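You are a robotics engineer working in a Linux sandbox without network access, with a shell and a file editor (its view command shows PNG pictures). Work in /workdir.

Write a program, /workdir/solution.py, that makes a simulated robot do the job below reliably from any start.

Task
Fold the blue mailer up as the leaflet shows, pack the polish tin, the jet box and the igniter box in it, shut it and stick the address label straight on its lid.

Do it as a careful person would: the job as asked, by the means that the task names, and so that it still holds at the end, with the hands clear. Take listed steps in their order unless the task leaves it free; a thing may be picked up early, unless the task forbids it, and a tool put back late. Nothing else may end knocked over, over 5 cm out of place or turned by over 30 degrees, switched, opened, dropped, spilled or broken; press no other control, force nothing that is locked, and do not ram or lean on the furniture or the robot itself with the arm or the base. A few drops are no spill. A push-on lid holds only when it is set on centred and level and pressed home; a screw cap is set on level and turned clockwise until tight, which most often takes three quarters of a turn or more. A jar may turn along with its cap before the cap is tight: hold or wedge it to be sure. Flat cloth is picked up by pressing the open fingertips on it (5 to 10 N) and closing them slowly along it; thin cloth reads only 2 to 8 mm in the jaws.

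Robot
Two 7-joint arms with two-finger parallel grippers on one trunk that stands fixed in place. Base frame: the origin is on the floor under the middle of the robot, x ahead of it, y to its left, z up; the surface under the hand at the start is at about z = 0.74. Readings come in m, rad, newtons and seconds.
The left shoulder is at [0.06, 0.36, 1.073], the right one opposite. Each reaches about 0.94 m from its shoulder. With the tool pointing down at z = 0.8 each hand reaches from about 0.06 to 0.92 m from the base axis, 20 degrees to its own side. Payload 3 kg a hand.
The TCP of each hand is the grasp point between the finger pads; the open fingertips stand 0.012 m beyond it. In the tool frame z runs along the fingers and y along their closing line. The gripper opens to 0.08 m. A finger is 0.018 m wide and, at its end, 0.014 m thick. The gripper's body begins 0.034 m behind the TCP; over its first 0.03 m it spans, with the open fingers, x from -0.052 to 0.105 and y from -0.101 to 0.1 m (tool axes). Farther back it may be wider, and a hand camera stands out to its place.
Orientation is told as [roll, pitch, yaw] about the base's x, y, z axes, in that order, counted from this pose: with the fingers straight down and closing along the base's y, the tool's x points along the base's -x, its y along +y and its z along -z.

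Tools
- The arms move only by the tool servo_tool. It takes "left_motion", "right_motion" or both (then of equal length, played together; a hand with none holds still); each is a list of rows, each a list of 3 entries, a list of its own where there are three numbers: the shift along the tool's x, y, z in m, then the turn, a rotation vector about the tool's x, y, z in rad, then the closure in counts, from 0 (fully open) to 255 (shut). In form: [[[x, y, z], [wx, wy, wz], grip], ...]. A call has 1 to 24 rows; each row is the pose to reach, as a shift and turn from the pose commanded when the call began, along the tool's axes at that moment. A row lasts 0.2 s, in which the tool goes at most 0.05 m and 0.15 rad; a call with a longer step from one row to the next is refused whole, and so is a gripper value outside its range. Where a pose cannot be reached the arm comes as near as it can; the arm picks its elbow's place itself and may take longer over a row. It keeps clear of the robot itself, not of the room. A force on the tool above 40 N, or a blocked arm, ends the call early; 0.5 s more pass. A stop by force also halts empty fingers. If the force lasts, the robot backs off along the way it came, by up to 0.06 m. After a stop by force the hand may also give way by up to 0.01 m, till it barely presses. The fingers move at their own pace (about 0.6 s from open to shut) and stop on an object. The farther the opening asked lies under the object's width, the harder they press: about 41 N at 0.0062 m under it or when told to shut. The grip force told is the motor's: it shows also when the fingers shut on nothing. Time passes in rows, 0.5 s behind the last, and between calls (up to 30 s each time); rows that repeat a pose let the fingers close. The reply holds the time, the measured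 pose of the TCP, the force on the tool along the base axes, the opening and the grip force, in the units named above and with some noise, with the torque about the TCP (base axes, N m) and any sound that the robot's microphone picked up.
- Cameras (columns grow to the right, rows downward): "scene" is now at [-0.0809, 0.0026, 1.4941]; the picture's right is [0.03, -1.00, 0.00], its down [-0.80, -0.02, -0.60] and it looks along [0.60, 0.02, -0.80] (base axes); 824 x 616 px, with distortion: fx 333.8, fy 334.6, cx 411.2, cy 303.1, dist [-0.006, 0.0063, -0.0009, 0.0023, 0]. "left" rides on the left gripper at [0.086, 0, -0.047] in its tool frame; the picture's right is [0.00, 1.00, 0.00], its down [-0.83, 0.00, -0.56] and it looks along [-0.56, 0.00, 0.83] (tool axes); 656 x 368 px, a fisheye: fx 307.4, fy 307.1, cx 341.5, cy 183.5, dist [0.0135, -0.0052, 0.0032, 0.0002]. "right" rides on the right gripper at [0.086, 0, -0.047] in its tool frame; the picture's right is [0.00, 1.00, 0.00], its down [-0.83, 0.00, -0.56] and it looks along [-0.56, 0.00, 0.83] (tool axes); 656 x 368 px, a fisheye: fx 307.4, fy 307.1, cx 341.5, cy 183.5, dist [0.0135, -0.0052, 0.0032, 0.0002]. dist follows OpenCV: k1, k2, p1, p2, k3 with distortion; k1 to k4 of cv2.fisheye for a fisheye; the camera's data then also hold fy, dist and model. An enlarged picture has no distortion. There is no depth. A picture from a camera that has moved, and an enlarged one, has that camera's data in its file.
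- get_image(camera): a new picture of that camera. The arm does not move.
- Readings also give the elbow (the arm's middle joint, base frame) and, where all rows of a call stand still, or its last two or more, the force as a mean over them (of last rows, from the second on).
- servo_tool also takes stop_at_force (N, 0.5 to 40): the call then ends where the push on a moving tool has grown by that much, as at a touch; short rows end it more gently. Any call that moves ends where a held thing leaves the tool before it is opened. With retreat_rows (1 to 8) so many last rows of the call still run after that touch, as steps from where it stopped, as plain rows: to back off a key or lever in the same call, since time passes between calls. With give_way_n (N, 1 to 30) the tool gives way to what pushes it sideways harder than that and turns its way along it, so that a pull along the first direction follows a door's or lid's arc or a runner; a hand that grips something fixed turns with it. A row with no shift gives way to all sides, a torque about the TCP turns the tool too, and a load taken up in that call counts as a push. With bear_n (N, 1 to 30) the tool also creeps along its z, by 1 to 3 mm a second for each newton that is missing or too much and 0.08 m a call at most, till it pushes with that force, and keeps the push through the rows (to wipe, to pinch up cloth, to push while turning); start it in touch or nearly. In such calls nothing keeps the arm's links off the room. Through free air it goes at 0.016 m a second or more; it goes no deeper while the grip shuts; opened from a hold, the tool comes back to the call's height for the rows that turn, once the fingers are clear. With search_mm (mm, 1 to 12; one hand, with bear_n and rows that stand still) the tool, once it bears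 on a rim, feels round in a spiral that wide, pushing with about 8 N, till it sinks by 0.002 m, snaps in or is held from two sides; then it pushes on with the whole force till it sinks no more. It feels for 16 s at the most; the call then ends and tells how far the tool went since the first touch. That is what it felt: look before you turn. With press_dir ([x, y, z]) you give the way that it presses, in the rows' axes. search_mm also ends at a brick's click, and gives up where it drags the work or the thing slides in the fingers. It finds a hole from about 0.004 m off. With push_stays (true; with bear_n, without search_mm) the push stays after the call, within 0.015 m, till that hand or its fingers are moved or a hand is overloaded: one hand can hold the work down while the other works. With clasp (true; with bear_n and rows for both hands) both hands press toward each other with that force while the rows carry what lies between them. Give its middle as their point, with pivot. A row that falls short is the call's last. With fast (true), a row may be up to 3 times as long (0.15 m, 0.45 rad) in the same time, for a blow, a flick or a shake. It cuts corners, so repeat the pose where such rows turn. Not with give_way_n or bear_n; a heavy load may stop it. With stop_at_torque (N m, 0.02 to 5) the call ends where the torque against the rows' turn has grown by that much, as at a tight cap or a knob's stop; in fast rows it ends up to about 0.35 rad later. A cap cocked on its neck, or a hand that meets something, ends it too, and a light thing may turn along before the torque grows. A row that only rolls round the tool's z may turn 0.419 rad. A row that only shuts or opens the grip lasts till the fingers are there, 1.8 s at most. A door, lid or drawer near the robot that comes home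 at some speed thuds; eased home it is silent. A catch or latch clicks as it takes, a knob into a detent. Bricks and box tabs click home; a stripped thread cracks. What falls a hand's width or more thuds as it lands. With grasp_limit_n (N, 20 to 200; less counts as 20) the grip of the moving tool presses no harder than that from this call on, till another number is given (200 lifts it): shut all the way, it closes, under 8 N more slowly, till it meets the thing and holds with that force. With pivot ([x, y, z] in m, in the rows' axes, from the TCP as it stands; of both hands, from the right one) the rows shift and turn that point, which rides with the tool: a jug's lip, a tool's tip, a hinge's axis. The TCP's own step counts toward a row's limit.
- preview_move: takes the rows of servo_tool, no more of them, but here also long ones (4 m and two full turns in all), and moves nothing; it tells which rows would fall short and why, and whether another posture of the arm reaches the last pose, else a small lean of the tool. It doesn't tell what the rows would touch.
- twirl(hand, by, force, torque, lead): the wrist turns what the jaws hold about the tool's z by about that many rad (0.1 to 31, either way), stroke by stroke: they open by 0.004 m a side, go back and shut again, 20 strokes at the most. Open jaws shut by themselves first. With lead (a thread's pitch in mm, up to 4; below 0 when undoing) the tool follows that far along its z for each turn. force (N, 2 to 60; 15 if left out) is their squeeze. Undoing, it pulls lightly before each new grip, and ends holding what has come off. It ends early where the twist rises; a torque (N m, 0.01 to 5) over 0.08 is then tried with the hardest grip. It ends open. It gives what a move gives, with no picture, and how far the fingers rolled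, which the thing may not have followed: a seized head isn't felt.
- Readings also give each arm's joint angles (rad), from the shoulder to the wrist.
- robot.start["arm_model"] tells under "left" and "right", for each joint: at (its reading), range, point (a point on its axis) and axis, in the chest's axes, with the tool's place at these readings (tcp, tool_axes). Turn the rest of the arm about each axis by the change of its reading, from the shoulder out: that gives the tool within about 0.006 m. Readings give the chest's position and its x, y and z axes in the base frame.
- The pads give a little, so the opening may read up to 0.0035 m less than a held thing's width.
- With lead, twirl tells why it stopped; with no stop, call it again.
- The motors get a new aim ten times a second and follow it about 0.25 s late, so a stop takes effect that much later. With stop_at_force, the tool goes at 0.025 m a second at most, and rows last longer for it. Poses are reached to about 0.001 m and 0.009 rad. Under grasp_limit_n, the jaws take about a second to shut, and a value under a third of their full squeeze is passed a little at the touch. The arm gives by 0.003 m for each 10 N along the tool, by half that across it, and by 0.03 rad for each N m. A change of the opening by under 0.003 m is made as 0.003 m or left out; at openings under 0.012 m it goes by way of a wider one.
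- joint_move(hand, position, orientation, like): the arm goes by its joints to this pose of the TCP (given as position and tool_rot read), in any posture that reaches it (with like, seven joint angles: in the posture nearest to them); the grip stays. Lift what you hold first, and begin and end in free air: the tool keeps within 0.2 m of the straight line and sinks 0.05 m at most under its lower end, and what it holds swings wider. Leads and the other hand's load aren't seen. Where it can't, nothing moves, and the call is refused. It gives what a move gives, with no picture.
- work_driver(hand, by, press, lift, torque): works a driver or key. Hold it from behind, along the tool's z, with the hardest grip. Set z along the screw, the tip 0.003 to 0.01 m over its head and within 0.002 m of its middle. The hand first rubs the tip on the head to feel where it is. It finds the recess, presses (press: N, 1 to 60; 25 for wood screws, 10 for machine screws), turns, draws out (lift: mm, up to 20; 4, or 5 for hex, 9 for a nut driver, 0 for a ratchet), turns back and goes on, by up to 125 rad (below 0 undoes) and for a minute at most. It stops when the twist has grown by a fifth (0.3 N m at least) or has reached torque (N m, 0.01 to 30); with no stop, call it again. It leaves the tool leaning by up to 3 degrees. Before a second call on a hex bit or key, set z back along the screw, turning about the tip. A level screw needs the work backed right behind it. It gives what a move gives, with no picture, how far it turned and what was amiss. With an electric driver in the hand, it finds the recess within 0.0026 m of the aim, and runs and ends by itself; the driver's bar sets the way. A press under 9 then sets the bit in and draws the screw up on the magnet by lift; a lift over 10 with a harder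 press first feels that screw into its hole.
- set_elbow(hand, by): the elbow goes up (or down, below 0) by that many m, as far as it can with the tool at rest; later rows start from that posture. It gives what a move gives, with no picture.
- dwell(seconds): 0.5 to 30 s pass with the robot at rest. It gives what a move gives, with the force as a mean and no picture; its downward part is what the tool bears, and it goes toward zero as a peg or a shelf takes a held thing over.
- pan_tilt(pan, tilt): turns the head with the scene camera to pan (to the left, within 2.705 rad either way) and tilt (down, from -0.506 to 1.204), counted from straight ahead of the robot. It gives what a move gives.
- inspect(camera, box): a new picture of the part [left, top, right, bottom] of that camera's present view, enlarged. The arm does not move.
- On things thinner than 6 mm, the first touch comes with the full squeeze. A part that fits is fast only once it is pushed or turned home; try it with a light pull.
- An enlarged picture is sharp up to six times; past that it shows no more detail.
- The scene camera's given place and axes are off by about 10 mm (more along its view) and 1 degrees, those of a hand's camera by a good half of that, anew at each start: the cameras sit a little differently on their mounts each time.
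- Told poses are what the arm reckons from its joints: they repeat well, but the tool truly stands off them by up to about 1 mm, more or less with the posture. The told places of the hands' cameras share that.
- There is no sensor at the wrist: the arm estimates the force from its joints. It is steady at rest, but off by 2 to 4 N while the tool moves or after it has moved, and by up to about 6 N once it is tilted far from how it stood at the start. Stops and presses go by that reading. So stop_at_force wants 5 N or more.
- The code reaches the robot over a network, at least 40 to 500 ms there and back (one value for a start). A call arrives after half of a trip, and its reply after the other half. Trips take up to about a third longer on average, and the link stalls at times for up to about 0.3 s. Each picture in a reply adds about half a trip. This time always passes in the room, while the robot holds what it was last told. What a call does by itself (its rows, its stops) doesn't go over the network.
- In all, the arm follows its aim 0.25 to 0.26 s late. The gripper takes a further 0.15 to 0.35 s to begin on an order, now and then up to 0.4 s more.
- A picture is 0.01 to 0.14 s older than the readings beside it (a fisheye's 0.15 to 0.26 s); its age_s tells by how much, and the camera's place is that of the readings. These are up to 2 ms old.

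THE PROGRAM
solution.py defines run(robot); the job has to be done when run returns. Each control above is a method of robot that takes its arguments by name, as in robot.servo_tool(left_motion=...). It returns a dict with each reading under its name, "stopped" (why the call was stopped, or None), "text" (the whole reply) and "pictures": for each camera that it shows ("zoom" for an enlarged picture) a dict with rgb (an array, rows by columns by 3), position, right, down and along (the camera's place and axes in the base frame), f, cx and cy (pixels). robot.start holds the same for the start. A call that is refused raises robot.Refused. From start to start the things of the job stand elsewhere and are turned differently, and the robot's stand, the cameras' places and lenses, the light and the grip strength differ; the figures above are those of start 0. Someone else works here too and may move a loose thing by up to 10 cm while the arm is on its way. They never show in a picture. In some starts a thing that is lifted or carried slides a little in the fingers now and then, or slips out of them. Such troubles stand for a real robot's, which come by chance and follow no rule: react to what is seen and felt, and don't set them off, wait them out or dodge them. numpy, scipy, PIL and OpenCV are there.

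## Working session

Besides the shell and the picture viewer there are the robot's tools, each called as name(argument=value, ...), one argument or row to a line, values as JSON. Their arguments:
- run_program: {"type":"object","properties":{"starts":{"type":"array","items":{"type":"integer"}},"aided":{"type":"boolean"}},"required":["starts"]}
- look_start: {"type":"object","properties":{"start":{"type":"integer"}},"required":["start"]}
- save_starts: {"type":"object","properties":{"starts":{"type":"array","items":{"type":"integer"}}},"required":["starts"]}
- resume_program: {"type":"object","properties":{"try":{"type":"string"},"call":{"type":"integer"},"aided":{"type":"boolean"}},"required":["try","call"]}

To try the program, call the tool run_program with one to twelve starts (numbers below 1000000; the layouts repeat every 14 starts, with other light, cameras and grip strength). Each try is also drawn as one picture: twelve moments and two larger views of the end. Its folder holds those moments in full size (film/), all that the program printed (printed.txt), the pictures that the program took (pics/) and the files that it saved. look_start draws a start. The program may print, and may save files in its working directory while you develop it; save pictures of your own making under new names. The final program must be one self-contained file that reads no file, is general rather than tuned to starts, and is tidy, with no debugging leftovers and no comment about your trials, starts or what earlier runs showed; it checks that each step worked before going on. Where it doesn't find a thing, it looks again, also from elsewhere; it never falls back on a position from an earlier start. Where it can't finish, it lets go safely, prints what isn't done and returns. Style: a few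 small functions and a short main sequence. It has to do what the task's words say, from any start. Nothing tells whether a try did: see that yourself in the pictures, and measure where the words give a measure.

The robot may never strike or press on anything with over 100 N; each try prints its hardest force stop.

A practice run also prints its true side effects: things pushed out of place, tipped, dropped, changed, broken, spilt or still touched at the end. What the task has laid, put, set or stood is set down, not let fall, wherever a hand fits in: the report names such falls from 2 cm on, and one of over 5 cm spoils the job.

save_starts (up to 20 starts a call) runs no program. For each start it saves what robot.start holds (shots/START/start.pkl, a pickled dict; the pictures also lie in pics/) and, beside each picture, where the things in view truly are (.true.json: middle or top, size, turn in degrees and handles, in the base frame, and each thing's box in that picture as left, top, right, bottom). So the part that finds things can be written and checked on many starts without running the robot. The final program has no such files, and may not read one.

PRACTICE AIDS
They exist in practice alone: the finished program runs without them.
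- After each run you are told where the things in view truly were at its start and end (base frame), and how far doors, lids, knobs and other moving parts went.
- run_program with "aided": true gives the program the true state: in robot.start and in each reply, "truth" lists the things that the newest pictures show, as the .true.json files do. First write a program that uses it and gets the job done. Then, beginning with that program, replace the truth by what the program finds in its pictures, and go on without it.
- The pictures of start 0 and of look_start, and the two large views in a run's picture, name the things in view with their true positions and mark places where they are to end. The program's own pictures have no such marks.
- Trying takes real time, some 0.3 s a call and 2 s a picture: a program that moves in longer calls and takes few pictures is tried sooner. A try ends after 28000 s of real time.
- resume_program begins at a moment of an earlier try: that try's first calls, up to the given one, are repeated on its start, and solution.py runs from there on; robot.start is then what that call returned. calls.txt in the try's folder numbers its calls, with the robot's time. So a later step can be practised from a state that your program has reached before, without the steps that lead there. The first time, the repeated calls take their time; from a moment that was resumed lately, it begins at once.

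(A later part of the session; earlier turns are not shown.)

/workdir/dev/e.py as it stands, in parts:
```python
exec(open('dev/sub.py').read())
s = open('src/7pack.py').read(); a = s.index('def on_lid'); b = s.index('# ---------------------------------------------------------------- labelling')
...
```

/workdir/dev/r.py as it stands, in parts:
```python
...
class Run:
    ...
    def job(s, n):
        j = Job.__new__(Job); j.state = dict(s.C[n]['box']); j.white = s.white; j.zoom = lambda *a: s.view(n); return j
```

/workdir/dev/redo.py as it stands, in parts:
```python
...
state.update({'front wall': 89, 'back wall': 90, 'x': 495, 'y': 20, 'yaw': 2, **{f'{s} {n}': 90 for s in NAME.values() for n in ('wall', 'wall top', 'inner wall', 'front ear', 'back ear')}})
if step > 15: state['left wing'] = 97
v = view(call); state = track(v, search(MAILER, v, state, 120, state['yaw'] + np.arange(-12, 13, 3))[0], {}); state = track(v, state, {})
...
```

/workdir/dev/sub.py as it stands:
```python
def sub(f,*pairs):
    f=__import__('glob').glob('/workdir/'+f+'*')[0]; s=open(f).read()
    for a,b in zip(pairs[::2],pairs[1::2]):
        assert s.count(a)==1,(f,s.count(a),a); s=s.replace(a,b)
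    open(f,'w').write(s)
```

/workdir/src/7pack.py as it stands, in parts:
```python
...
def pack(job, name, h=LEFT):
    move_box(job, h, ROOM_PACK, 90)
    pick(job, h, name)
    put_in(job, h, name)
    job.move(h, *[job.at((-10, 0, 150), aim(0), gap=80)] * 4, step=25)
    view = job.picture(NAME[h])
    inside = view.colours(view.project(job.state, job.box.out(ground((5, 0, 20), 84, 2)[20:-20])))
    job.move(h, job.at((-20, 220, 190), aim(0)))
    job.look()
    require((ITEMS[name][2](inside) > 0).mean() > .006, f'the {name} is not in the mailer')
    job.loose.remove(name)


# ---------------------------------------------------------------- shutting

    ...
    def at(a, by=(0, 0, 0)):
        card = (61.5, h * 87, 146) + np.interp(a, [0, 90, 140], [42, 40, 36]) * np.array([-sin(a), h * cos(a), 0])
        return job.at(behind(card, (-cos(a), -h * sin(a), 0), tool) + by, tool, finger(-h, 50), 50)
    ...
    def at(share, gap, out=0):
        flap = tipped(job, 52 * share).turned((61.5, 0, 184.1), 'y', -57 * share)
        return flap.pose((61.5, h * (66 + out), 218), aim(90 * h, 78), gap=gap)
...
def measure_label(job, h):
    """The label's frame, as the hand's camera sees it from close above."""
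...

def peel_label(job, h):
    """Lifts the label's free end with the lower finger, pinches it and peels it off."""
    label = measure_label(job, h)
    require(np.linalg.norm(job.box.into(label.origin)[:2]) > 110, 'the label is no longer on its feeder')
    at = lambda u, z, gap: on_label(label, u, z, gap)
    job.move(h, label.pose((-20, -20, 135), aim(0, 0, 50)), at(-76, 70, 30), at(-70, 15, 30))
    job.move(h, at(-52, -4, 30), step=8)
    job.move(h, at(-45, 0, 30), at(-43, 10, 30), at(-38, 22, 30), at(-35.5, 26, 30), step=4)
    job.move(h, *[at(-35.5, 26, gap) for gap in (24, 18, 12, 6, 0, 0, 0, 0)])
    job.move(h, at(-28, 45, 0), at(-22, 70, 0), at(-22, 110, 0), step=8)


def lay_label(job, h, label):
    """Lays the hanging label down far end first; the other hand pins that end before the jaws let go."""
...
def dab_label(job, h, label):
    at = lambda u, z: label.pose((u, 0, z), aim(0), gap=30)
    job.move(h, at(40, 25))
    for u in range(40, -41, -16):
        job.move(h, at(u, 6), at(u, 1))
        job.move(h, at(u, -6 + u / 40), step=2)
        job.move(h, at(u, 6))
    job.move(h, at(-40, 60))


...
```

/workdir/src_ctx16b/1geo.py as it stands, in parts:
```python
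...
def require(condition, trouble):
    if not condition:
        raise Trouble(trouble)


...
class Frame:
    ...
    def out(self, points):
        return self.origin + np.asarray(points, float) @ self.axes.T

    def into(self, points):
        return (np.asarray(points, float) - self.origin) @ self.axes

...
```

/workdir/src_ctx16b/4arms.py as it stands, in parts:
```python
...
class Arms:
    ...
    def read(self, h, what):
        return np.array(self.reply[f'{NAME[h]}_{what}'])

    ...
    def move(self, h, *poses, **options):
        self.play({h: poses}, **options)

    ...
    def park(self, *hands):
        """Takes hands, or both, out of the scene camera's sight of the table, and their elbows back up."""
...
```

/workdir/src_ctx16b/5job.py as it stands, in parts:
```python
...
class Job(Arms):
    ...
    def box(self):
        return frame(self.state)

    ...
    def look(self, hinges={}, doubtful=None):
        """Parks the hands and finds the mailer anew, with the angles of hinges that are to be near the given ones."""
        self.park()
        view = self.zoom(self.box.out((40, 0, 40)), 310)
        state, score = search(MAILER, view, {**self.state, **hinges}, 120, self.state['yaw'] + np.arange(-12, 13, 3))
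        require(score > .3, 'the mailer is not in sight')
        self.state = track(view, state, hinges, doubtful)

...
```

```bash
cd /workdir; grep -n -i "stop\|force" runs/147_start87/calls.txt | head; sed -n 375,420p runs/147_start87/calls.txt | cut -c1-150; grep -n -i "stop\|force" runs/147_start89/calls.txt | head
```

```text
375 832.6 s servo_tool
376 834.1 s servo_tool
377 836.4 s servo_tool
378 838.0 s servo_tool
379 840.9 s servo_tool
380 843.2 s joint_move
381 844.3 s servo_tool
382 844.6 s inspect
383 849.0 s servo_tool
384 849.4 s inspect
385 851.0 s servo_tool
386 851.4 s inspect
387 852.1 s inspect
388 852.8 s inspect
389 856.0 s servo_tool
390 856.4 s get_image
391 858.0 s servo_tool
392 860.3 s servo_tool
393 861.4 s servo_tool
394 862.6 s servo_tool
395 863.8 s servo_tool
396 866.2 s servo_tool
397 867.2 s servo_tool
398 869.8 s servo_tool
399 870.9 s servo_tool
400 871.2 s inspect
401 875.6 s servo_tool
402 875.9 s inspect
403 877.5 s servo_tool
404 877.9 s inspect
405 878.7 s inspect
406 879.3 s inspect
407 882.6 s servo_tool
408 883.0 s get_image
409 884.6 s servo_tool
410 886.9 s servo_tool
411 888.0 s servo_tool
412 889.3 s servo_tool
413 890.5 s servo_tool
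414 892.8 s servo_tool
415 893.8 s servo_tool
416 896.5 s servo_tool
417 897.5 s servo_tool
418 897.9 s inspect
419 902.3 s servo_tool
420 902.6 s inspect
```

View /workdir/runs/147_start87/film.png

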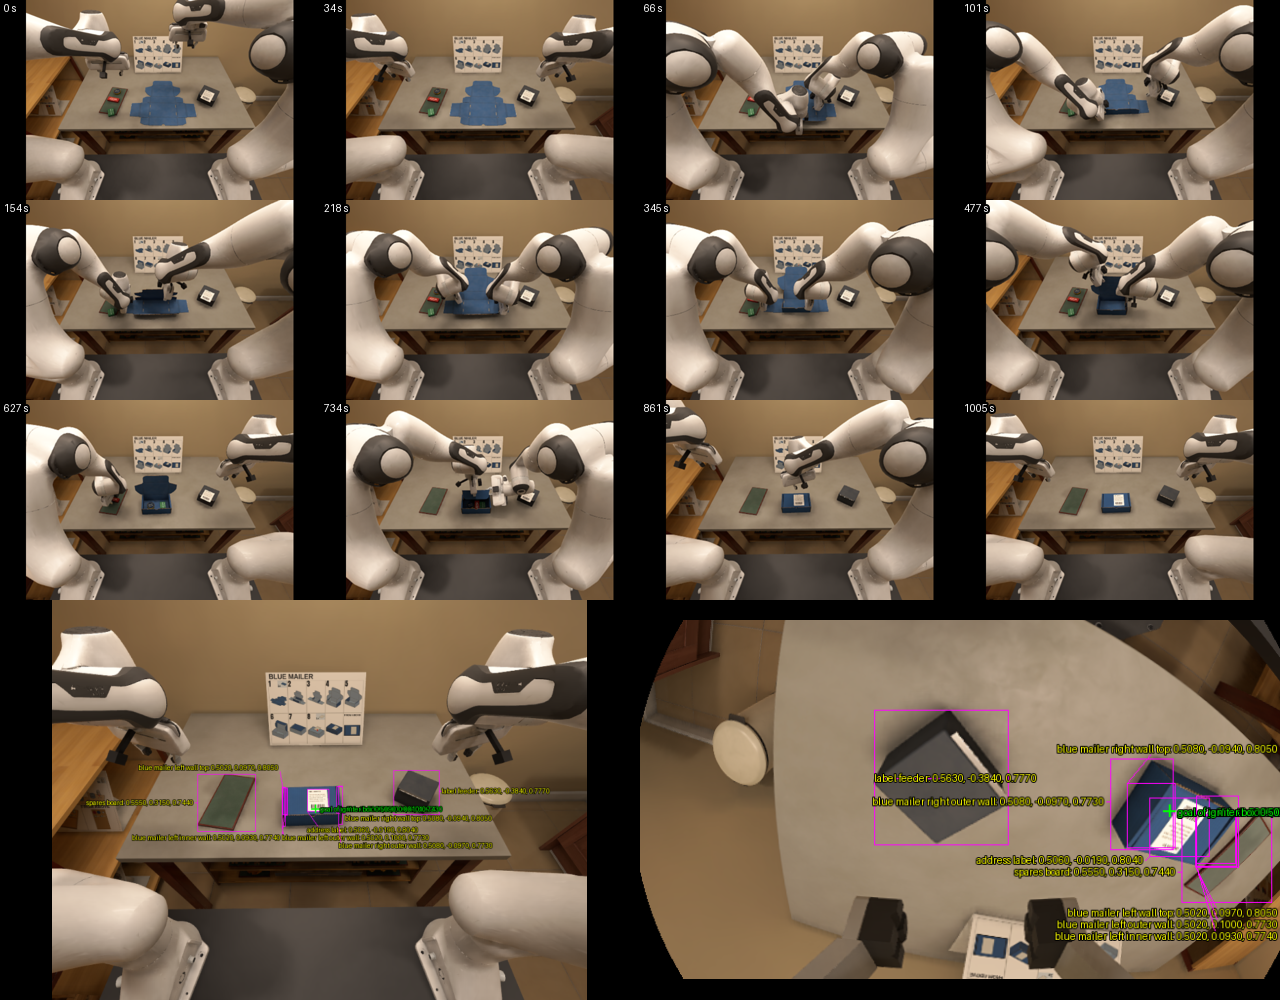

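```bash
cd /workdir; sed -n 325,380p runs/147_start87/calls.txt | awk '{printf "%s %s %s | ", $1,$2,$4}'; echo; sed -n 30,75p runs/147_start89/calls.txt | awk '{printf "%s %s %s | ", $1,$2,$4}'; echo; cat dev/c.py; cat dev/st.py; cat dev/shim.py | head -80
```

```text
325 714.2 servo_tool | 326 717.1 servo_tool | 327 718.7 servo_tool | 328 720.0 servo_tool | 329 721.8 servo_tool | 330 724.0 servo_tool | 331 726.1 servo_tool | 332 728.7 servo_tool | 333 731.8 servo_tool | 334 734.3 servo_tool | 335 735.4 servo_tool | 336 739.0 servo_tool | 337 740.5 servo_tool | 338 742.7 servo_tool | 339 747.2 servo_tool | 340 748.6 servo_tool | 341 749.9 servo_tool | 342 755.5 servo_tool | 343 759.4 servo_tool | 344 761.8 servo_tool | 345 763.7 servo_tool | 346 766.7 servo_tool | 347 767.1 inspect | 348 768.0 inspect | 349 768.7 inspect | 350 770.9 servo_tool | 351 771.3 get_image | 352 776.4 servo_tool | 353 778.0 servo_tool | 354 781.3 servo_tool | 355 783.7 servo_tool | 356 786.9 servo_tool | 357 790.3 servo_tool | 358 792.5 servo_tool | 359 797.2 servo_tool | 360 802.0 servo_tool | 361 803.6 servo_tool | 362 805.3 servo_tool | 363 810.1 servo_tool | 364 811.7 servo_tool | 365 813.4 servo_tool | 366 814.6 servo_tool | 367 818.0 servo_tool | 368 819.2 servo_tool | 369 820.8 servo_tool | 370 822.6 servo_tool | 371 824.1 servo_tool | 372 825.6 servo_tool | 373 827.9 servo_tool | 374 829.1 servo_tool | 375 832.6 servo_tool | 376 834.1 servo_tool | 377 836.4 servo_tool | 378 838.0 servo_tool | 379 840.9 servo_tool | 380 843.2 joint_move | 
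30 49.8 servo_tool | 31 51.8 servo_tool | 32 53.3 servo_tool | 33 55.9 servo_tool | 34 57.9 servo_tool | 35 59.5 servo_tool | 36 62.2 servo_tool | 37 63.0 servo_tool | 38 63.1 inspect | 39 67.2 servo_tool | 40 67.3 inspect | 41 70.3 servo_tool | 42 70.4 inspect | 43 72.0 servo_tool | 44 74.4 servo_tool | 45 76.6 servo_tool | 46 80.3 servo_tool | 47 81.0 servo_tool | 48 81.8 servo_tool | 49 84.0 servo_tool | 50 85.1 servo_tool | 51 88.5 servo_tool | 52 90.3 servo_tool | 53 93.3 servo_tool | 54 94.8 servo_tool | 55 95.8 servo_tool | 56 96.6 servo_tool | 57 98.5 servo_tool | 58 101.5 servo_tool | 59 101.5 inspect | 60 102.2 inspect | 61 106.8 servo_tool | 62 106.9 inspect | 63 108.7 servo_tool | 64 111.0 servo_tool | 65 113.2 servo_tool | 66 116.5 servo_tool | 67 119.9 servo_tool | 68 121.1 servo_tool | 69 122.0 servo_tool | 70 124.1 servo_tool | 71 125.9 servo_tool | 72 126.7 servo_tool | 73 129.7 servo_tool | 74 131.6 servo_tool | 75 133.9 servo_tool | 
"""c.py RUN first last : calls in the mailer's frame"""
import sys; exec(open('/workdir/dev/v.py').read()); np.set_printoptions(precision=1, suppress=True, linewidth=200)
d = sorted(glob.glob('/workdir/runs/' + sys.argv[1] + '*'))[-1]; L = pickle.load(open(d + '/log.pkl', 'rb'))
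for c in L['calls']:
    if (sys.argv[2].isdigit() and int(sys.argv[2]) <= c['n'] <= int(sys.argv[3]) or not sys.argv[2].isdigit() and any(sys.argv[2] in w for w in c["where"])) and c['hands'] and 'yaw' in c['box']:
        B = frame(c['box']); o = []
        for n in ('left', 'right'):
            R = Rotation.from_euler('xyz', c[n + '_tool_rot']).as_matrix() @ DOWN; F = np.array(c[n + '_force']) @ B.axes
            if n[0] in c['hands'] or np.linalg.norm(F) > 6: o.append('%s %s F%s o%.1f' % (n[0].upper() if n[0] in c['hands'] else n[0], B.into(np.array(c[n + '_position']) * 1000 + R @ TIP), F.round(), c[n + '_opening'] * 1000))
        print(c['n'], c['where'][0], *o, *c['more'][:1] if not c['stopped'] else ['STOP'])
"""st.py RUNS : all force stops"""
import sys, glob, pickle, numpy as np
np.set_printoptions(precision=1, suppress=True, linewidth=200)
for pat in sys.argv[1:]:
    for d in sorted(glob.glob('/workdir/runs/' + pat + '*')):
        try: L = pickle.load(open(d + '/log.pkl', 'rb'))
        except Exception: continue
        for c in L['calls']:
            if c.get('stopped') and 'left the tool' not in c['stopped'] and 'as was asked' not in c['stopped']:
                b = c['box']; print(d.split('/')[-1], c['n'], c['where'][:2], '(%.0f %.0f %.0f)' % (b['x'], b['y'], b['yaw']), c['stopped'][:200])


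# ======== development shim
import pickle, sys, time
LOG = {'calls': [], 'looks': [], 'steps': []}
SHORT = lambda n: ''.join(w[0] for w in n.split()).upper() if n != 'lid' else 'lid'
class Spy:
    def __init__(s, robot):
        s.r, s.n, s.truth, s.start, s.Refused = robot, (RESUME or {}).get('call', 0), {}, robot.start, robot.Refused
    def __getattr__(s, name):
        def call(**o):
            try: r = getattr(s.r, name)(**o)
            except s.Refused: print('  REFUSED after', s.n, LOG['calls'][-1]['where'][:2], LOG['calls'][-1].get('stopped'), [np.round([np.linalg.norm(v[0][0]), np.linalg.norm(v[0][1])], 3) for k, v in o.items() if 'motion' in k]); raise
            s.n += 1; f = sys._getframe(1); where = []
            while f and f.f_code.co_name not in ('attempt', 'run'):
                if f.f_code.co_name not in ('send', 'play', 'move', 'shift', 'jaws', 'grip', '<listcomp>', '<lambda>', 'picture', 'zoom'): where.append(f'{f.f_code.co_name}:{f.f_lineno}')
                f = f.f_back
            if r.get('truth') and r.get('pictures'): s.truth = {t['name'].replace('blue mailer ', '').replace('lid wing', 'wing').replace('outer ', ''): t for t in r['truth']}
            more = [m for m in r['text'].split('head pan')[-1].split('\n')[1:] if 'stops so far' not in m and m.strip()] if name == 'servo_tool' else []
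            if r.get('stopped') and 'left the tool' not in r['stopped']: print('  STOP', s.n, where[:2], r['stopped'][11:45])
            elif more and not r.get('stopped') and 'click' not in more[0]: print('  NOTE', s.n, where[:2], ' | '.join(more)[:200])
            LOG['calls'].append(dict(n=s.n, name=name, where=where, box=dict(JOB[0].state) if JOB else {}, options={k: v for k, v in o.items() if 'motion' not in k}, hands=[k[0] for k in o if 'motion' in k], more=more, rows={k: v for k, v in o.items() if 'motion' in k}, goal=JOB and dict(JOB[0].goal), tail=r['text'][-400:],
                                     truth=s.truth if r.get('pictures') else None, **{k: v for k, v in r.items() if k not in ('pictures', 'text', 'truth')}))
            return r
        return call
JOB, LAST = [], [0]
def versus(job):
    T, s = job.robot.truth, job.state; m = T.get('blue mailer'); now = np.array([s['x'], s['y'], s['yaw']]); out = '(%.0f %.0f %.0f)' % tuple(now) if (abs(now - LAST[0]) > (5, 5, 2)).any() else ''; LAST[0] = now
    e = m and np.array([s['x'] - m['centre'][0] * 1000, s['y'] - m['centre'][1] * 1000, s['z'] - 740, s['yaw'] - m['yaw'] - 90])
    if m and (abs(e) > (2.3, 2.3, 1.2, 1)).any(): out += ' ERR %.1f %.1f z%.1f y%.1f' % tuple(e)
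    return out + ' ' + ' '.join('%s=%.0f/%.0f' % (SHORT(n), s.get(n, 0), t['now']) for n, t in T.items() if 'now' in t and abs(s.get(n, 0) - t['now']) > 3.5)
_look = Job.look
def look(job, hinges={}, doubtful=None):
    before = dict(job.state); _look(job, hinges, doubtful); T = job.robot.truth
    LOG['looks'].append(dict(n=job.robot.n, before=before, hinges=dict(hinges), doubtful=doubtful, after=dict(job.state), truth=T, white=dict(job.white)))
    print('', versus(job), *['%s%.0f' % (SHORT(n), job.state[n]) for n in hinges], end=';')
    if ASSIST and 'blue mailer' in T:
        m = T['blue mailer']; true = dict(x=m['centre'][0] * 1000, y=m['centre'][1] * 1000, yaw=m['yaw'] + 90)
        if max(abs(true[k] - job.state[k]) * w for k, w in (('x', 1), ('y', 1), ('yaw', 2))) > 3: job.state.update(true); print('  ASSISTED')
        job.state.update({n: T[n]['now'] if n in T else a for n, a in hinges.items()})
Job.look = look
_send = Arms.send
def send(job, paths, options):
    try: return _send(job, paths, options)
    except Trouble as e:
        if 'short' in str(e):
            for h, path in paths.items():
                print('  SHORT', job.robot.n, LOG['calls'][-1]['where'][:2], NAME[h], 'at', job.box.into(job.measured(h)[0]).round(), 'for', job.box.into(path[-1][0]).round(), job.read(h, 'joint angles').round(2), job.reply['text'].split('head pan')[-1].split('\n', 1)[-1][:300])
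                job.goal[h] = job.measured(h); near = int(np.argmin([np.linalg.norm(p[0] - job.goal[h][0]) for p in path]))
                print('   ', job.robot.preview_move(**{f'{NAME[h]}_motion': job.rows(h, path[near:])})['text'][:330])
        raise
Arms.send = send
_attempt = attempt
def attempt(job, step, *args):
    i = [tuple(s[1:]) == (step, *args) for s in STEPS].index(True)
    if RESUME and i < RESUME['step'] or i > UPTO: return True
    if not JOB:
        JOB.append(job)
        if RESUME:
            job.loose, job.clutter = RESUME['loose'], np.array(RESUME['clutter'])
            job.state, job.white, job.gap = RESUME['state'], {k: np.array(v) for k, v in RESUME['white'].items()}, RESUME['gap']
            job.overview = View({**{k: np.array(v) if isinstance(v, list) else v for k, v in RESUME['overview'].items()}, 'rgb': np.zeros((616, 824, 3))}, 'scene')
    LOG['steps'].append(dict(step=i, call=job.robot.n, state=dict(job.state), white=dict(job.white), gap=dict(job.gap), loose=list(job.loose), clutter=None if job.clutter is None else job.clutter.round(), overview=job.overview and {k: v for k, v in job.overview.picture.items() if k != 'rgb'}))
    print('\n' * (i % 6 == 0) + ' #%d@%d' % (i, job.robot.n), end=''); first = len(LOG['calls'])
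    if TRIES == 1:
        try: step(job, *args); ok = True
        except (Trouble, job.robot.Refused) as e: print('Trouble:', e); ok = False; job.zoom(job.box.out((40, 0, 40)), 310); print('  at', versus(job))
    else: ok = _attempt(job, step, *args)
    if step is survey: print('', versus(job), end='')
    F = [(np.linalg.norm(c[n + '_force']), c['n'], c['where'][0]) for c in LOG['calls'][first:] for n in NAME.values() if n + '_force' in c]
    if F and max(F)[0] > 31: print(' force %.0f at %d %s' % max(F))
    return ok
_run = run
def run(robot):
    try: _run(Spy(robot))
    finally: pickle.dump(LOG, open('log.pkl', 'wb'))
def probe(job, tag, *spots):
    T = {}
    for at in spots: job.zoom(job.box.out(at), 125); T.update(job.robot.truth)
    m = T.get('blue mailer'); B = job.box
```

```bash
cd /workdir; python3 - <<'EOF'
exec(open('dev/sub.py').read())
sub('src/7', '''def peel_label(job, h):
    """Lifts the label's free end with the lower finger, pinches it and peels it off."""
    label = measure_label(job, h)
    require(np.linalg.norm(job.box.into(label.origin)[:2]) > 110, 'the label is no longer on its feeder')
''', '''def peel_label(job, h, label):
    """Lifts the label's free end with the lower finger, pinches it and peels it off."""
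''')
sub('src/7', '''    job.look()
    peel_label(job, h)
    label = Frame(job.box.out((0, -20, 66)), job.box.axes)
    lay_label(job, h, label)
    dab_label(job, -h, label)
''', '''    """Brings the label to the lid, unless it lies there already, and presses it on."""
    job.look()
    seen, goal = measure_label(job, h), Frame(job.box.out((0, -20, 66)), job.box.axes)
    if np.linalg.norm(job.box.into(seen.origin)[:2]) > 110:
        peel_label(job, h, seen)
        lay_label(job, h, goal)
    job.park(h)
    dab_label(job, -h, goal)
''')
sub('src/7', '''    job.move(h, at(40, 25))
    for u''', '''    job.move(h, at(40, 60), at(40, 25))
    for u''')
EOF
python3 dev/redo.py 147_start87 382 17; sed -i "s/^if step > 15: state\['left wing'\] = 97/if step > 15: state['left wing'] = 97\nif step > 16: state.update({'right wing': 100, 'tuck flap': 89, 'lid': 91})/" dev/redo.py; python3 dev/redo.py 147_start87 382 17; ./build resume=147_start87:17
```

```text
{'x': 355.05, 'y': 8.91, 'z': 739.3, 'yaw': -8.77, ('scene', 0): 2.81, ('scene', 1): -13.5, ('scene', 2): -6.07, ('scene', 3): -0.52, ('scene', 4): 0.58, ('scene', 5): -0.56}
{'x': 504.95, 'y': 0.06, 'z': 739.3, 'yaw': 1.77, ('scene', 0): 2.81, ('scene', 1): -13.5, ('scene', 2): -6.07, ('scene', 3): -0.52, ('scene', 4): 0.58, ('scene', 5): -0.56}
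resume 147_start87 call 382
```

resume_program(
  try="147_start87",
  call=382,
  aided=true,
)

```text
start 87: the program ran to its end; ended at 897 s after 34 calls; force stops 1, the hardest at 40 N; side effects: none; picture: runs/148_start87/film.png
truly, at the start (base frame, m): blue mailer middle [0.466, -0.048, 0.741], turned -91.0 degrees; polish tin middle [0.626, 0.303, 0.757], turned -100.0 degrees; blue mailer inside top [0.47, -0.049, 0.743], turned -91.0 degrees; jet box middle [0.435, 0.309, 0.757], turned 17.0 degrees; igniter box middle [0.547, 0.316, 0.757], turned -104.0 degrees; address label middle [0.534, -0.364, 0.815], turned -124.0 degrees; blue mailer left inner wall middle [0.469, 0.151, 0.741], turned to 0.0 degrees (shut 90.0, open 0.0); spares board middle [0.555, 0.315, 0.744], turned -100.0 degrees; blue mailer left wall top middle [0.469, 0.116, 0.741], turned to 0.0 degrees (shut 90.0, open 0.0); blue mailer left outer wall middle [0.468, 0.082, 0.741], turned to 0.0 degrees (shut 90.0, open 0.0); blue mailer left back ear middle [0.56, 0.072, 0.741], turned to 0.0 degrees (shut 90.0, open 0.0); blue mailer left front ear middle [0.376, 0.076, 0.741], turned to -0.0 degrees (shut 90.0, open 0.0); blue mailer right lid wing middle [0.649, -0.162, 0.741], turned to 0.0 degrees (shut 90.0, open 0.0); blue mailer right back ear middle [0.555, -0.173, 0.741], turned to 0.0 degrees (shut 90.0, open 0.0); blue mailer lid middle [0.65, -0.052, 0.741], turned to -0.0 degrees (shut 90.0, open 0.0); blue mailer tuck flap middle [0.738, -0.053, 0.741], turned to -0.0 degrees (shut 90.0, open 0.0)
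truly, at the end (base frame, m): blue mailer middle [0.505, 0.001, 0.741], turned -88.0 degrees; polish tin middle [0.504, 0.045, 0.751], turned -69.0 degrees; blue mailer inside top [0.509, 0.001, 0.743], turned -88.0 degrees; jet box middle [0.506, -0.046, 0.751], turned 2.0 degrees; igniter box middle [0.501, -0.004, 0.751], turned 2.0 degrees; address label middle [0.506, -0.019, 0.804], turned -88.0 degrees; label feeder middle [0.563, -0.384, 0.777], turned -124.0 degrees; spares board middle [0.555, 0.315, 0.744], turned -100.0 degrees; blue mailer left wall top middle [0.502, 0.096, 0.805], turned to 88.0 degrees (shut 90.0, open 0.0); blue mailer right wall top middle [0.508, -0.094, 0.805], turned to 90.0 degrees (shut 90.0, open 0.0); blue mailer left outer wall middle [0.502, 0.1, 0.773], turned to 89.6 degrees (shut 90.0, open 0.0); blue mailer right front ear middle [0.474, -0.095, 0.772], turned to 89.5 degrees (shut 90.0, open 0.0); blue mailer left front ear middle [0.468, 0.095, 0.772], turned to 89.5 degrees (shut 90.0, open 0.0); blue mailer right outer wall middle [0.508, -0.097, 0.773], turned to 89.6 degrees (shut 90.0, open 0.0); blue mailer left inner wall middle [0.502, 0.092, 0.774], turned to 91.3 degrees (shut 90.0, open 0.0); blue mailer left lid wing middle [0.503, 0.086, 0.779], turned to 96.2 degrees (shut 90.0, open 0.0)
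truly, parts that move: blue mailer left inner wall turns from 90 (shut) to 0 (open) degrees: 0 at the start, 0 to 110.4 on the way, 91.3 at the end; blue mailer left wall top turns from 90 (shut) to 0 (open) degrees: 0 at the start, -0.4 to 96.1 on the way, 88 at the end; blue mailer left outer wall turns from 90 (shut) to 0 (open) degrees: 0 at the start, -0.1 to 90.4 on the way, 89.6 at the end; blue mailer left back ear turns from 90 (shut) to 0 (open) degrees: 0 at the start, -0.3 to 171.6 on the way, 89.5 at the end; blue mailer left front ear turns from 90 (shut) to 0 (open) degrees: -0 at the start, -25.7 to 169.2 on the way, 89.5 at the end; blue mailer right lid wing turns from 90 (shut) to 0 (open) degrees: 0 at the start, 0 to 172 on the way, 103.2 at the end; blue mailer right back ear turns from 90 (shut) to 0 (open) degrees: 0 at the start, -0.3 to 171.3 on the way, 89.6 at the end; blue mailer lid turns from 90 (shut) to 0 (open) degrees: -0 at the start, -0.4 to 91.5 on the way, 91.5 at the end
 #17@382 (505 0 2) ; label [ -1. -19.  67.] -0.3 err [-1.2  0.3  2.8] -0.5  ; label [ -1. -19.  67.] -0.3 err [-0.6 -0.2  2.8] -0.5The mailer is folded, packed, shut and labelled.
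```

```bash
cd /workdir; python3 dev/c.py 148_start87 dab_label | awk 'NR%3==0'; cat src/6fold.py
```

```text
392 dab_label:1125 L [ 40.3 -17.9  66.7] F[-4.  3. 16.] o29.8
395 dab_label:1125 L [ 23.5 -19.2  66.2] F[-4.  3. 13.] o30.0
398 dab_label:1125 L [  7.3 -18.9  65.5] F[-4.  4. 13.] o29.8
401 dab_label:1125 L [ -8.4 -19.5  65.1] F[-4.  2. 12.] o30.0
404 dab_label:1125 L [-24.3 -18.9  64.3] F[-5.  5. 14.] o30.0
407 dab_label:1125 L [-39.7 -18.8  63.8] F[-4.  5. 12.] o29.8


# ---------------------------------------------------------------- folding the tray

def hold(job, h, spot, tool, gap, force):
    """Presses the card on the table with a hand that hovers over the spot."""
    tip = lowest(tool, gap)
    job.move(h, job.at((*spot, 60), tool, tip, gap), job.at((*spot, 15), tool, tip), job.at((*spot, 7), tool, tip))
    job.move(h, job.at((*spot, .5), tool, tip), step=.8)
    job.press(h, force)


def hold_base(job, h):
    job.move(h, job.at((55, h * 100, 120), aim(-90 * h, -22), gap=80))
    job.confirm()
    hold(job, h, (55, h * 80), aim(-90 * h, -22), 80, 20)


def hold_side(job, h):
    """Holds the blank by a side flap, out of the way of the lid and of the other hand."""
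    u, v, lean, gap = (5, 206, 3, 80) if h == LEFT else (-14, -170, -12, 70)
    job.move(h, job.at((u, v + h * 20, 140), aim(-90 * h), gap=gap))
    job.confirm()
    hold(job, h, (u, v), aim(-90 * h, lean), gap, 23)


def leave(job, h):
    job.let_off(h)
    job.shift(h, (0, 0, 110))


def farther_hand(job):
    return LEFT if job.state['y'] < -30 else RIGHT


def check_hinge(job, name, expected, least, others={}):
    job.look({**others, name: expected}, name)
    require(job.state[name] > least, f'the {name} stands at {job.state[name]:.0f} degrees only')


def raise_front(job):
    """Pushes a fingertip against the edge of the flat front wall and swings the wall up by friction."""
    h = farther_hand(job)
    tool, tip, v = aim(-90 * h), (0, h * 14, 12), h * 30
    hold_base(job, -h)
    job.move(h, job.at((-133, v, 120), tool, tip, 0), job.at((-131, v, 10), tool, tip))
    job.move(h, job.at((-131, v, 4), tool, tip))
    error = job.tip(h, tip) - (-131, v, 4)
    at = lambda place: job.at(place - error, tool, tip)
    job.move(h, at((-131, v, 2)))
    job.move(h, at((-131, v, -2.5)), step=.6)
    error[2] -= job.tip(h, tip)[2] - .3
    job.move(h, at((-131, v, 4)), at((-131, v, 4)), at((-131, v, 1.3)))
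    job.move(h, at((-117.3, v, 1.3)), step=1)
    hinge = (job.tip(h, tip)[0] + 62.5, v)
    job.move(h, at(swing(hinge, (-1, 0), 58.3, 0) - 3 * UP), step=.8)
    angles = (0, 2.7, 6.7, 12.6, 20.8, 29, 37.3, 45.5, 53.8, 62, 70, 72)
    job.move(h, *[at(swing(hinge, (-1, 0), 58.3, a) + min(a, 10) * .15 * UP) for a in angles])
    job.move(h, job.at((-125, v, 60), tool, tip), step=10)
    job.shift(h, (0, 0, 70))
    leave(job, -h)
    check_hinge(job, 'front wall', 33, 22)


def pinch_front(job, h, v):
    """Takes the leaning front wall between half open jaws, sets it upright and grips it."""
    start, tool = swing((-61.5, v), (-1, 0), 62.5, job.state['front wall']) + (8, 0, -12), aim(-90 * h)
    job.move(h, job.at(start + 100 * UP, tool, gap=40), job.at(start + 45 * UP, tool))
    job.move(h, job.at(start, tool), job.at(start + (11, 0, 0), tool), job.at((-76, v, 38), aim(-90 * h, -10)),
             job.at((-61.5, v, 42), aim(-90 * h, -20)), step=8)
    job.grip(h, 3, 'front wall')


def slide(job, h, place, lift=0):
    """Takes the mailer to a place by the card that the hand grips."""
    start, box = job.goal[h], job.box
    job.state.update(place)
    end = box.carry(job.box, start)
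    job.move(h, *[(pose[0] + z * UP, *pose[1:]) for pose, z in ((start, lift), (end, lift), (end, lift / 2))], step=15)
    job.move(h, end, step=2)


def crease_back(job):
    """Draws the blank to where there is room, holds its back wall down and swings the base up by the front wall."""
    h, place = farther_hand(job), clearest(job, ROOM_OPEN)
    tool, holder, v = aim(-90 * h, -20), aim(180, -24, -8 * h), h * 80
    hold_base(job, -h)
    pinch_front(job, h, v)
    job.let_off(-h)
    job.move(-h, job.at((60, -h * 150, 140), aim(90 * h, -22)))
    slide(job, h, place)
    job.move(-h, job.at((80, -h * 150, 140), aim(135 * h, -24), gap=0), job.at((110, -h * 150, 140), holder))
    hold(job, -h, (85, -h * 88), holder, 0, 18)
    at = lambda a: job.at(swing((61.5, v), (-1, 0), 123, a) + 1.5 * UP, turn('y', a / 5) @ tool, TIP - 40.5 * tool[2])
    job.move(h, *[at(a) for a in (*range(5, 81, 5), *range(72, 34, -8))])
    job.let_off(-h, job.box.axes @ (10, 0, 28))
    job.move(-h, job.at((130, -h * 270, 130), aim(180)))
    job.move(h, *[at(a) for a in (30, 24, 18, 12, 7, 4, 2.5, 1.5)])
    job.move(h, job.at((-66, v, 40), tool, gap=40))
    job.move(h, job.at((-95, v, 32), aim(-90 * h)), job.at((-100, v, 100), aim(-90 * h)), step=15)
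    job.play({k: [job.at((0, k * 260, 200), aim(-90 * k))] for k in NAME})
    check_hinge(job, 'back wall', 28, 18, {'front wall': 50})


def lid_pose(job, h, rest, angle, by=(0, 0, 0)):
    """The pose in which one finger bears the tuck flap with the back wall at this angle."""
    depth = np.interp(angle, [rest, rest + 25, 90], [26, 12, 22])
    tool = turn('y', np.interp(angle, [95, 140], [2, 15])) @ aim(-90 * h, np.interp(angle, [95, 140], [-18, 0]))
    place = swing((61.5, h * 48), (1, 0), 238, angle) + swing((0, 0), (1, 0), -depth, max(angle, 90))
    return job.at(place + by, tool, (0, h * 40, 12), 80)


def push_lid(job, h, top):
    """Swings the lid up by the tip of its tuck flap, which ends between the open jaws."""
    rest = min(job.state['back wall'], 64)
    job.move(h, job.at((100, h * 130, 270), aim(-90 * h)),
             *[lid_pose(job, h, rest, rest, by) for by in ((22, 0, 60), (22, 0, 0), (6, 0, -4))])
    job.move(h, *[lid_pose(job, h, rest, a) for a in (*np.arange(rest, rest + 16, 2), *np.arange(rest + 16, top, 5), top)])
    return rest


def overfold_back(job):
    """Folds the back wall far over, so that it springs back less."""
    hold_side(job, LEFT)
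    rest = push_lid(job, RIGHT, 140)
    job.move(RIGHT, *[lid_pose(job, RIGHT, rest, a) for a in range(132, 60, -8)],
             *[lid_pose(job, RIGHT, rest, 64, (22, 0, z)) for z in (0, 50)])
    job.move(RIGHT, job.at((60, -220, 280), aim(70)))
    leave(job, LEFT)
    check_hinge(job, 'back wall', 62, 38)


def on_ear(hinge, h, sense, angle, reach, tool):
    """Where the fingertip is that holds an upright ear at this angle; sense is the way it turns."""
    along = turn('z', sense * angle) @ (0, h, 0)
    return behind(hinge + reach * along, sense * np.cross(UP, along), tool)


def fold_back_ear(job, h):
    def at(a, by=(0, 0, 0)):
        gap, hinge = np.interp(a, [40, 90], [80, 46]), (np.interp(a, [0, 40, 90, 150], [76, 68, 74, 82]), h * 95, 26)
        tool = aim(-h * np.interp(a, [0, 80], [70, 0]), np.interp(a, [0, 120], [-18, -10]), -h * np.interp(a, [60, 120], [0, 10]))
        return job.at(on_ear(hinge, h, h, a, np.interp(a, [0, 90, 140], [48, 44, 38]), tool) + by, tool, finger(h, gap), gap)
    ear = f'{NAME[h]} back ear'
    hold_side(job, -h)
    job.move(h, *[at(-8, (24, h * v, z)) for v, z in ((80, 170), (45, 90), (35, 30), (30, -2), (0, -2))])
    job.move(h, *[at(a) for a in range(-8, 171, 12)], at(170, (10, 0, 0)), step=12)
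    job.move(h, at(150, (0, 0, 5)), at(130, (-3, 0, 15)), at(130, (-15, 0, 70)), step=15)
    job.move(h, job.at((-20, h * 170, 140), aim(0)))
    leave(job, -h)
    check_hinge(job, ear, 92, 70, {'back wall': 45})


def overfold_front(job, h=LEFT):
    """Folds the front wall far over and holds it there, so that it stays upright."""
    tool, tip, hinge = aim(0, 6, -h * 4), (-9, -h * 14, 12), (-61.5, h * 60)

    def at(a, by=(0, 0, 0)):
        place = swing(hinge, (-1, 0), 62.5, a) - (1.5, 0, 7) if a <= 90 else swing(hinge, (-1, 0), 56, a - 2) + 1.5 * UP
        return job.at(place + by, tool, tip)
    hold_side(job, -h)
    job.move(h, *[job.at(place, tool, tip, 0) for place in ((-90, h * 110, 130), (-117, h * 60, 70), (-117, h * 60, 34))])
    job.move(h, *[at(a) for a in range(54, 139, 6)], step=12)
    job.move(h, at(138, (3, 0, -20)), step=2)
    job.robot.dwell(seconds=3)
    job.move(h, *[at(a) for a in range(138, 70, -9)], job.at((-85, h * 80, 110), tool, tip), step=12)
    leave(job, -h)
    check_hinge(job, 'front wall', 87, 80, {'left front ear': -15, 'right front ear': -15})


def fold_front_ear(job, h):
    """Starts the ear with the near finger, sweeps it in with the far one, then squeezes it against the front wall."""
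    def at(a, side, by=(0, 0, 0)):
        tool, hinge = aim(-h * 90, np.interp(a, [90, 130], [-20, -12])), (-63.5, h * 95, np.interp(a, [60, 110], [12, 26]))
        return job.at(on_ear(hinge, h, -h, a, np.interp(a, [0, 90, 140], [46, 44, 40]), tool) + by, tool, finger(side * h, 50), 50)
    squeeze = lambda gap, u=-66, z=26: job.at((u + gap / 2, h * 60, z), aim(-h * 90, -12), gap=gap)
    ear = f'{NAME[h]} front ear'
    hold_side(job, -h)
    job.move(h, at(-20, -1, (-10, h * 20, 110)), at(-20, -1, (-12, h * 5, 50)), at(-20, -1, (-12, 0, 0)))
    job.move(h, *[at(a, -1) for a in range(-20, 81, 10)], at(60, -1, (0, h * 36, 0)), at(25, 1, (0, h * 20, 0)), step=13)
    job.move(h, *[at(a, 1) for a in range(30, 141, 10)], step=12)
    job.move(h, *[squeeze(gap, -69) for gap in (40, 34, 28, 22, 17, 13)], *[squeeze(13)] * 3, step=6)
    job.move(h, *[squeeze(gap) for gap in (20, 28, 36, 44, 52, 60, 70, 80, 80)], squeeze(80, -77, 30), squeeze(80, -80, 90), step=15)
    leave(job, -h)
    check_hinge(job, ear, 90, 70, {'front wall': 86})


def on_flap(job, h, gap=None, by=(0, 0, 0)):
    """The pose around the tuck flap of the upright lid."""
    return job.at(np.add((61.5, h * 48, 207), by), aim(-90 * h, -25), gap=gap)


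def clamp_flap(job, h):
    job.grip(h, 3, 'tuck flap')
    job.shift(h, -3.5 * UP)


def raise_lid(job, h):
    """Sets the lid upright by its tuck flap, grips that and presses the mailer on the table with it."""
    hold_side(job, -h)
    push_lid(job, h, 86)
    job.move(h, *[on_flap(job, h, gap, (-max(gap / 2 - 4, 0), 0, 0)) for gap in (80, 60, 40, 24, 12, 12, 0)], step=6)
    clamp_flap(job, h)
    job.state['back wall'] = 89
    leave(job, -h)


def grip_flap(job, h):
    job.move(h, job.at((20, h * 200, 290), aim(-60 * h), gap=50))
    job.confirm()
    job.move(h, on_flap(job, h, 50, (-1.5, h * 27, 63)), on_flap(job, h, 50, (-1.5, 0, 0)))
    clamp_flap(job, h)


def drop_flap(job, h):
    job.move(h, on_flap(job, h, by=UP), step=3)
    job.jaws(h, 50)
    job.move(h, on_flap(job, h, by=(0, h * 27, 63)), job.at((20, h * 260, 270), aim(-60 * h)))


def lift_side(job, h, tilt=13):
    """Tilts the mailer with the hand at the tuck flap, gets a finger under the side flap and swings that upright."""
    box, held = job.box, job.goal[-h]
    tilted = lambda a: box.turned((0, -h * 98, 0), 'x', h * a)

    def under(a, lean=0, by=(0, 0, 0)):
        place = swing((-25, h * 98.3), (0, h), np.interp(a, [0, 45, 90], [131.7, 133, 131]), a) + 1.5 * UP
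        tool = aim(0, 0, -h * np.interp(a, [0, 90], [30, 15]))
        return tilted(lean).pose(place + turn('x', -h * lean) @ by, tool, (0, -h * 14, 0), 0)
    job.move(-h, *[box.carry(tilted(a), held) for a in (*range(1, tilt), tilt, tilt)])
    if job.measured(-h)[0][2] < job.goal[-h][0][2] + 1:
        job.move(-h, held, step=10)
        raise Trouble('the mailer does not stand on its edge')
    job.move(h, under(-7, tilt, (0, h * 30, 110)), under(-7, tilt, (0, h * 22, 0)), under(-7, tilt))
    job.move(h, *[under(a, tilt) for a in range(-4, 25, 4)], step=8)
    shares = np.linspace(.2, 1, 5)
    job.play({h: [under(24 + 26 * k, tilt * (1 - k)) for k in shares], -h: [box.carry(tilted(tilt * (1 - k)), held) for k in shares]})
    job.move(h, *[under(a) for a in range(55, 91, 5)], step=10)


def astride_wall(job, h, width, z, gap):
    return job.at((-25, h * (100 - width / 2), z), aim(0), gap=gap)


def roll_wall(job, h):
    """Rolls the inner wall over with one finger while the other comes down outside."""
    def at(a):
        tool = aim(0, 0, -h * np.interp(a, [90, 150, 200, 240], [15, 8, 8, 0]))
        hinge = (-25, h * (98.3 if a <= 180 else 91.5))
        card = swing(hinge, (0, h), np.interp(a, [90, 180, 181, 270], [54, 48, 41, 38]), a) + 64.6 * UP
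        place = behind(card, (0, -h * sin(a), cos(a)), tool)
        gap = max(105 - h * place[1], 0)
        return job.at(place, tool, finger(-h, gap), gap)
    job.move(h, *[at(a) for a in range(100, 241, 10)], astride_wall(job, h, 29, 27, 30), step=10)


def squeeze_wall(job, h):
    """Loosens the jaws and shuts them again; tells whether the inner wall now lies against the outer one."""
    width = min(job.opening(h), 20)
    loose, tight = astride_wall(job, h, width + 4, 24, width + 4), astride_wall(job, h, max(width - 4, 9), 24, 0)
    with contextlib.suppress(Trouble):
        job.move(h, *[loose] * 4, *[tight] * 6, step=1.2)
    return job.holds(h, 8.7)


def latch_wall(job, h):
    """Works the tabs of the inner wall over the base, holds them over their slots and presses them home with the palm."""
    at = lambda *pose: astride_wall(job, h, *pose)
    require(any(squeeze_wall(job, h) for _ in range(8)), f'the {NAME[h]} inner wall is not rolled in')
    for z, gap in ((24, 9), (24, 8.8), (19.5, 0)) * 5:
        with contextlib.suppress(Trouble):
            job.move(h, *[at(9, z, 14)] * 3, *[at(9, z, gap)] * 5, step=1.2)
            if gap == 0 or job.read(h, 'grip_force') < 12:
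                job.move(h, at(9, 14.5, gap), *[at(9, 12.5, 13)] * 2, step=.7)
                if h in job.clicked:
                    job.shift(h, (job.read(h, 'force')[2] - 25) * .4 * UP, step=.6)
                    break
    require(h in job.clicked, f'the tabs of the {NAME[h]} wall did not click home')
    job.move(h, at(9, 22, 13), *[at(36, 24, 40)] * 2, at(36, 100, 40), job.at((-45, h * 200, 150), aim(0)), step=20)


def fold_side(job, h):
    if h == LEFT:
        raise_lid(job, -h)
    else:
        move_box(job, -h, ROOM_HALF)
        grip_flap(job, -h)
    lift_side(job, h)
    roll_wall(job, h)
    latch_wall(job, h)
    job.park(h)
    drop_flap(job, -h)
    upright = ('wall', 'wall top', 'inner wall', 'front ear', 'back ear')
    job.state.update({'front wall': 89, **{f'{NAME[h]} {name}': 90 for name in upright}})
    job.look({'back wall': 90})


def move_box(job, h, room, berth=0):
    place = clearest(job, room, berth)
    if np.linalg.norm([(place[key] - job.state[key]) * weight for key, weight in (('x', 1), ('y', 1), ('yaw', 4))]) > 20:
        grip_flap(job, h)
        slide(job, h, place, lift=11)
        drop_flap(job, h)
        job.look()
        require(np.hypot(place['x'] - job.state['x'], place['y'] - job.state['y']) < 20, 'the mailer did not come along')
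```

```bash
cd /workdir; ./build final; python3 dev/un.py; awk 'length>135' solution.py | wc -l; python3 -m py_compile solution.py; cp -r src src_ctx16c; sed -n '/^def stick_label/,/^# ---/p' solution.py
```

```text
unused run
0
def stick_label(job, h=RIGHT):
    """Brings the label to the lid, unless it lies there already, and presses it on."""
    job.look()
    seen, goal = measure_label(job, h), Frame(job.box.out((0, -20, 66)), job.box.axes)
    if np.linalg.norm(job.box.into(seen.origin)[:2]) > 110:
        peel_label(job, h, seen)
        lay_label(job, h, goal)
    job.park(h)
    dab_label(job, -h, goal)
    job.look()
    seen = measure_label(job, h)
    job.park()
    require((np.abs(job.box.into(seen.origin) - (0, -20, 65)) < (13, 20, 6)).all(), 'the label is not in its place on the shut lid')
    require(abs(seen.axes[:, 0] @ job.box.axes[:, 1]) < sin(5), 'the label is not straight')


# ---------------------------------------------------------------- the job
```

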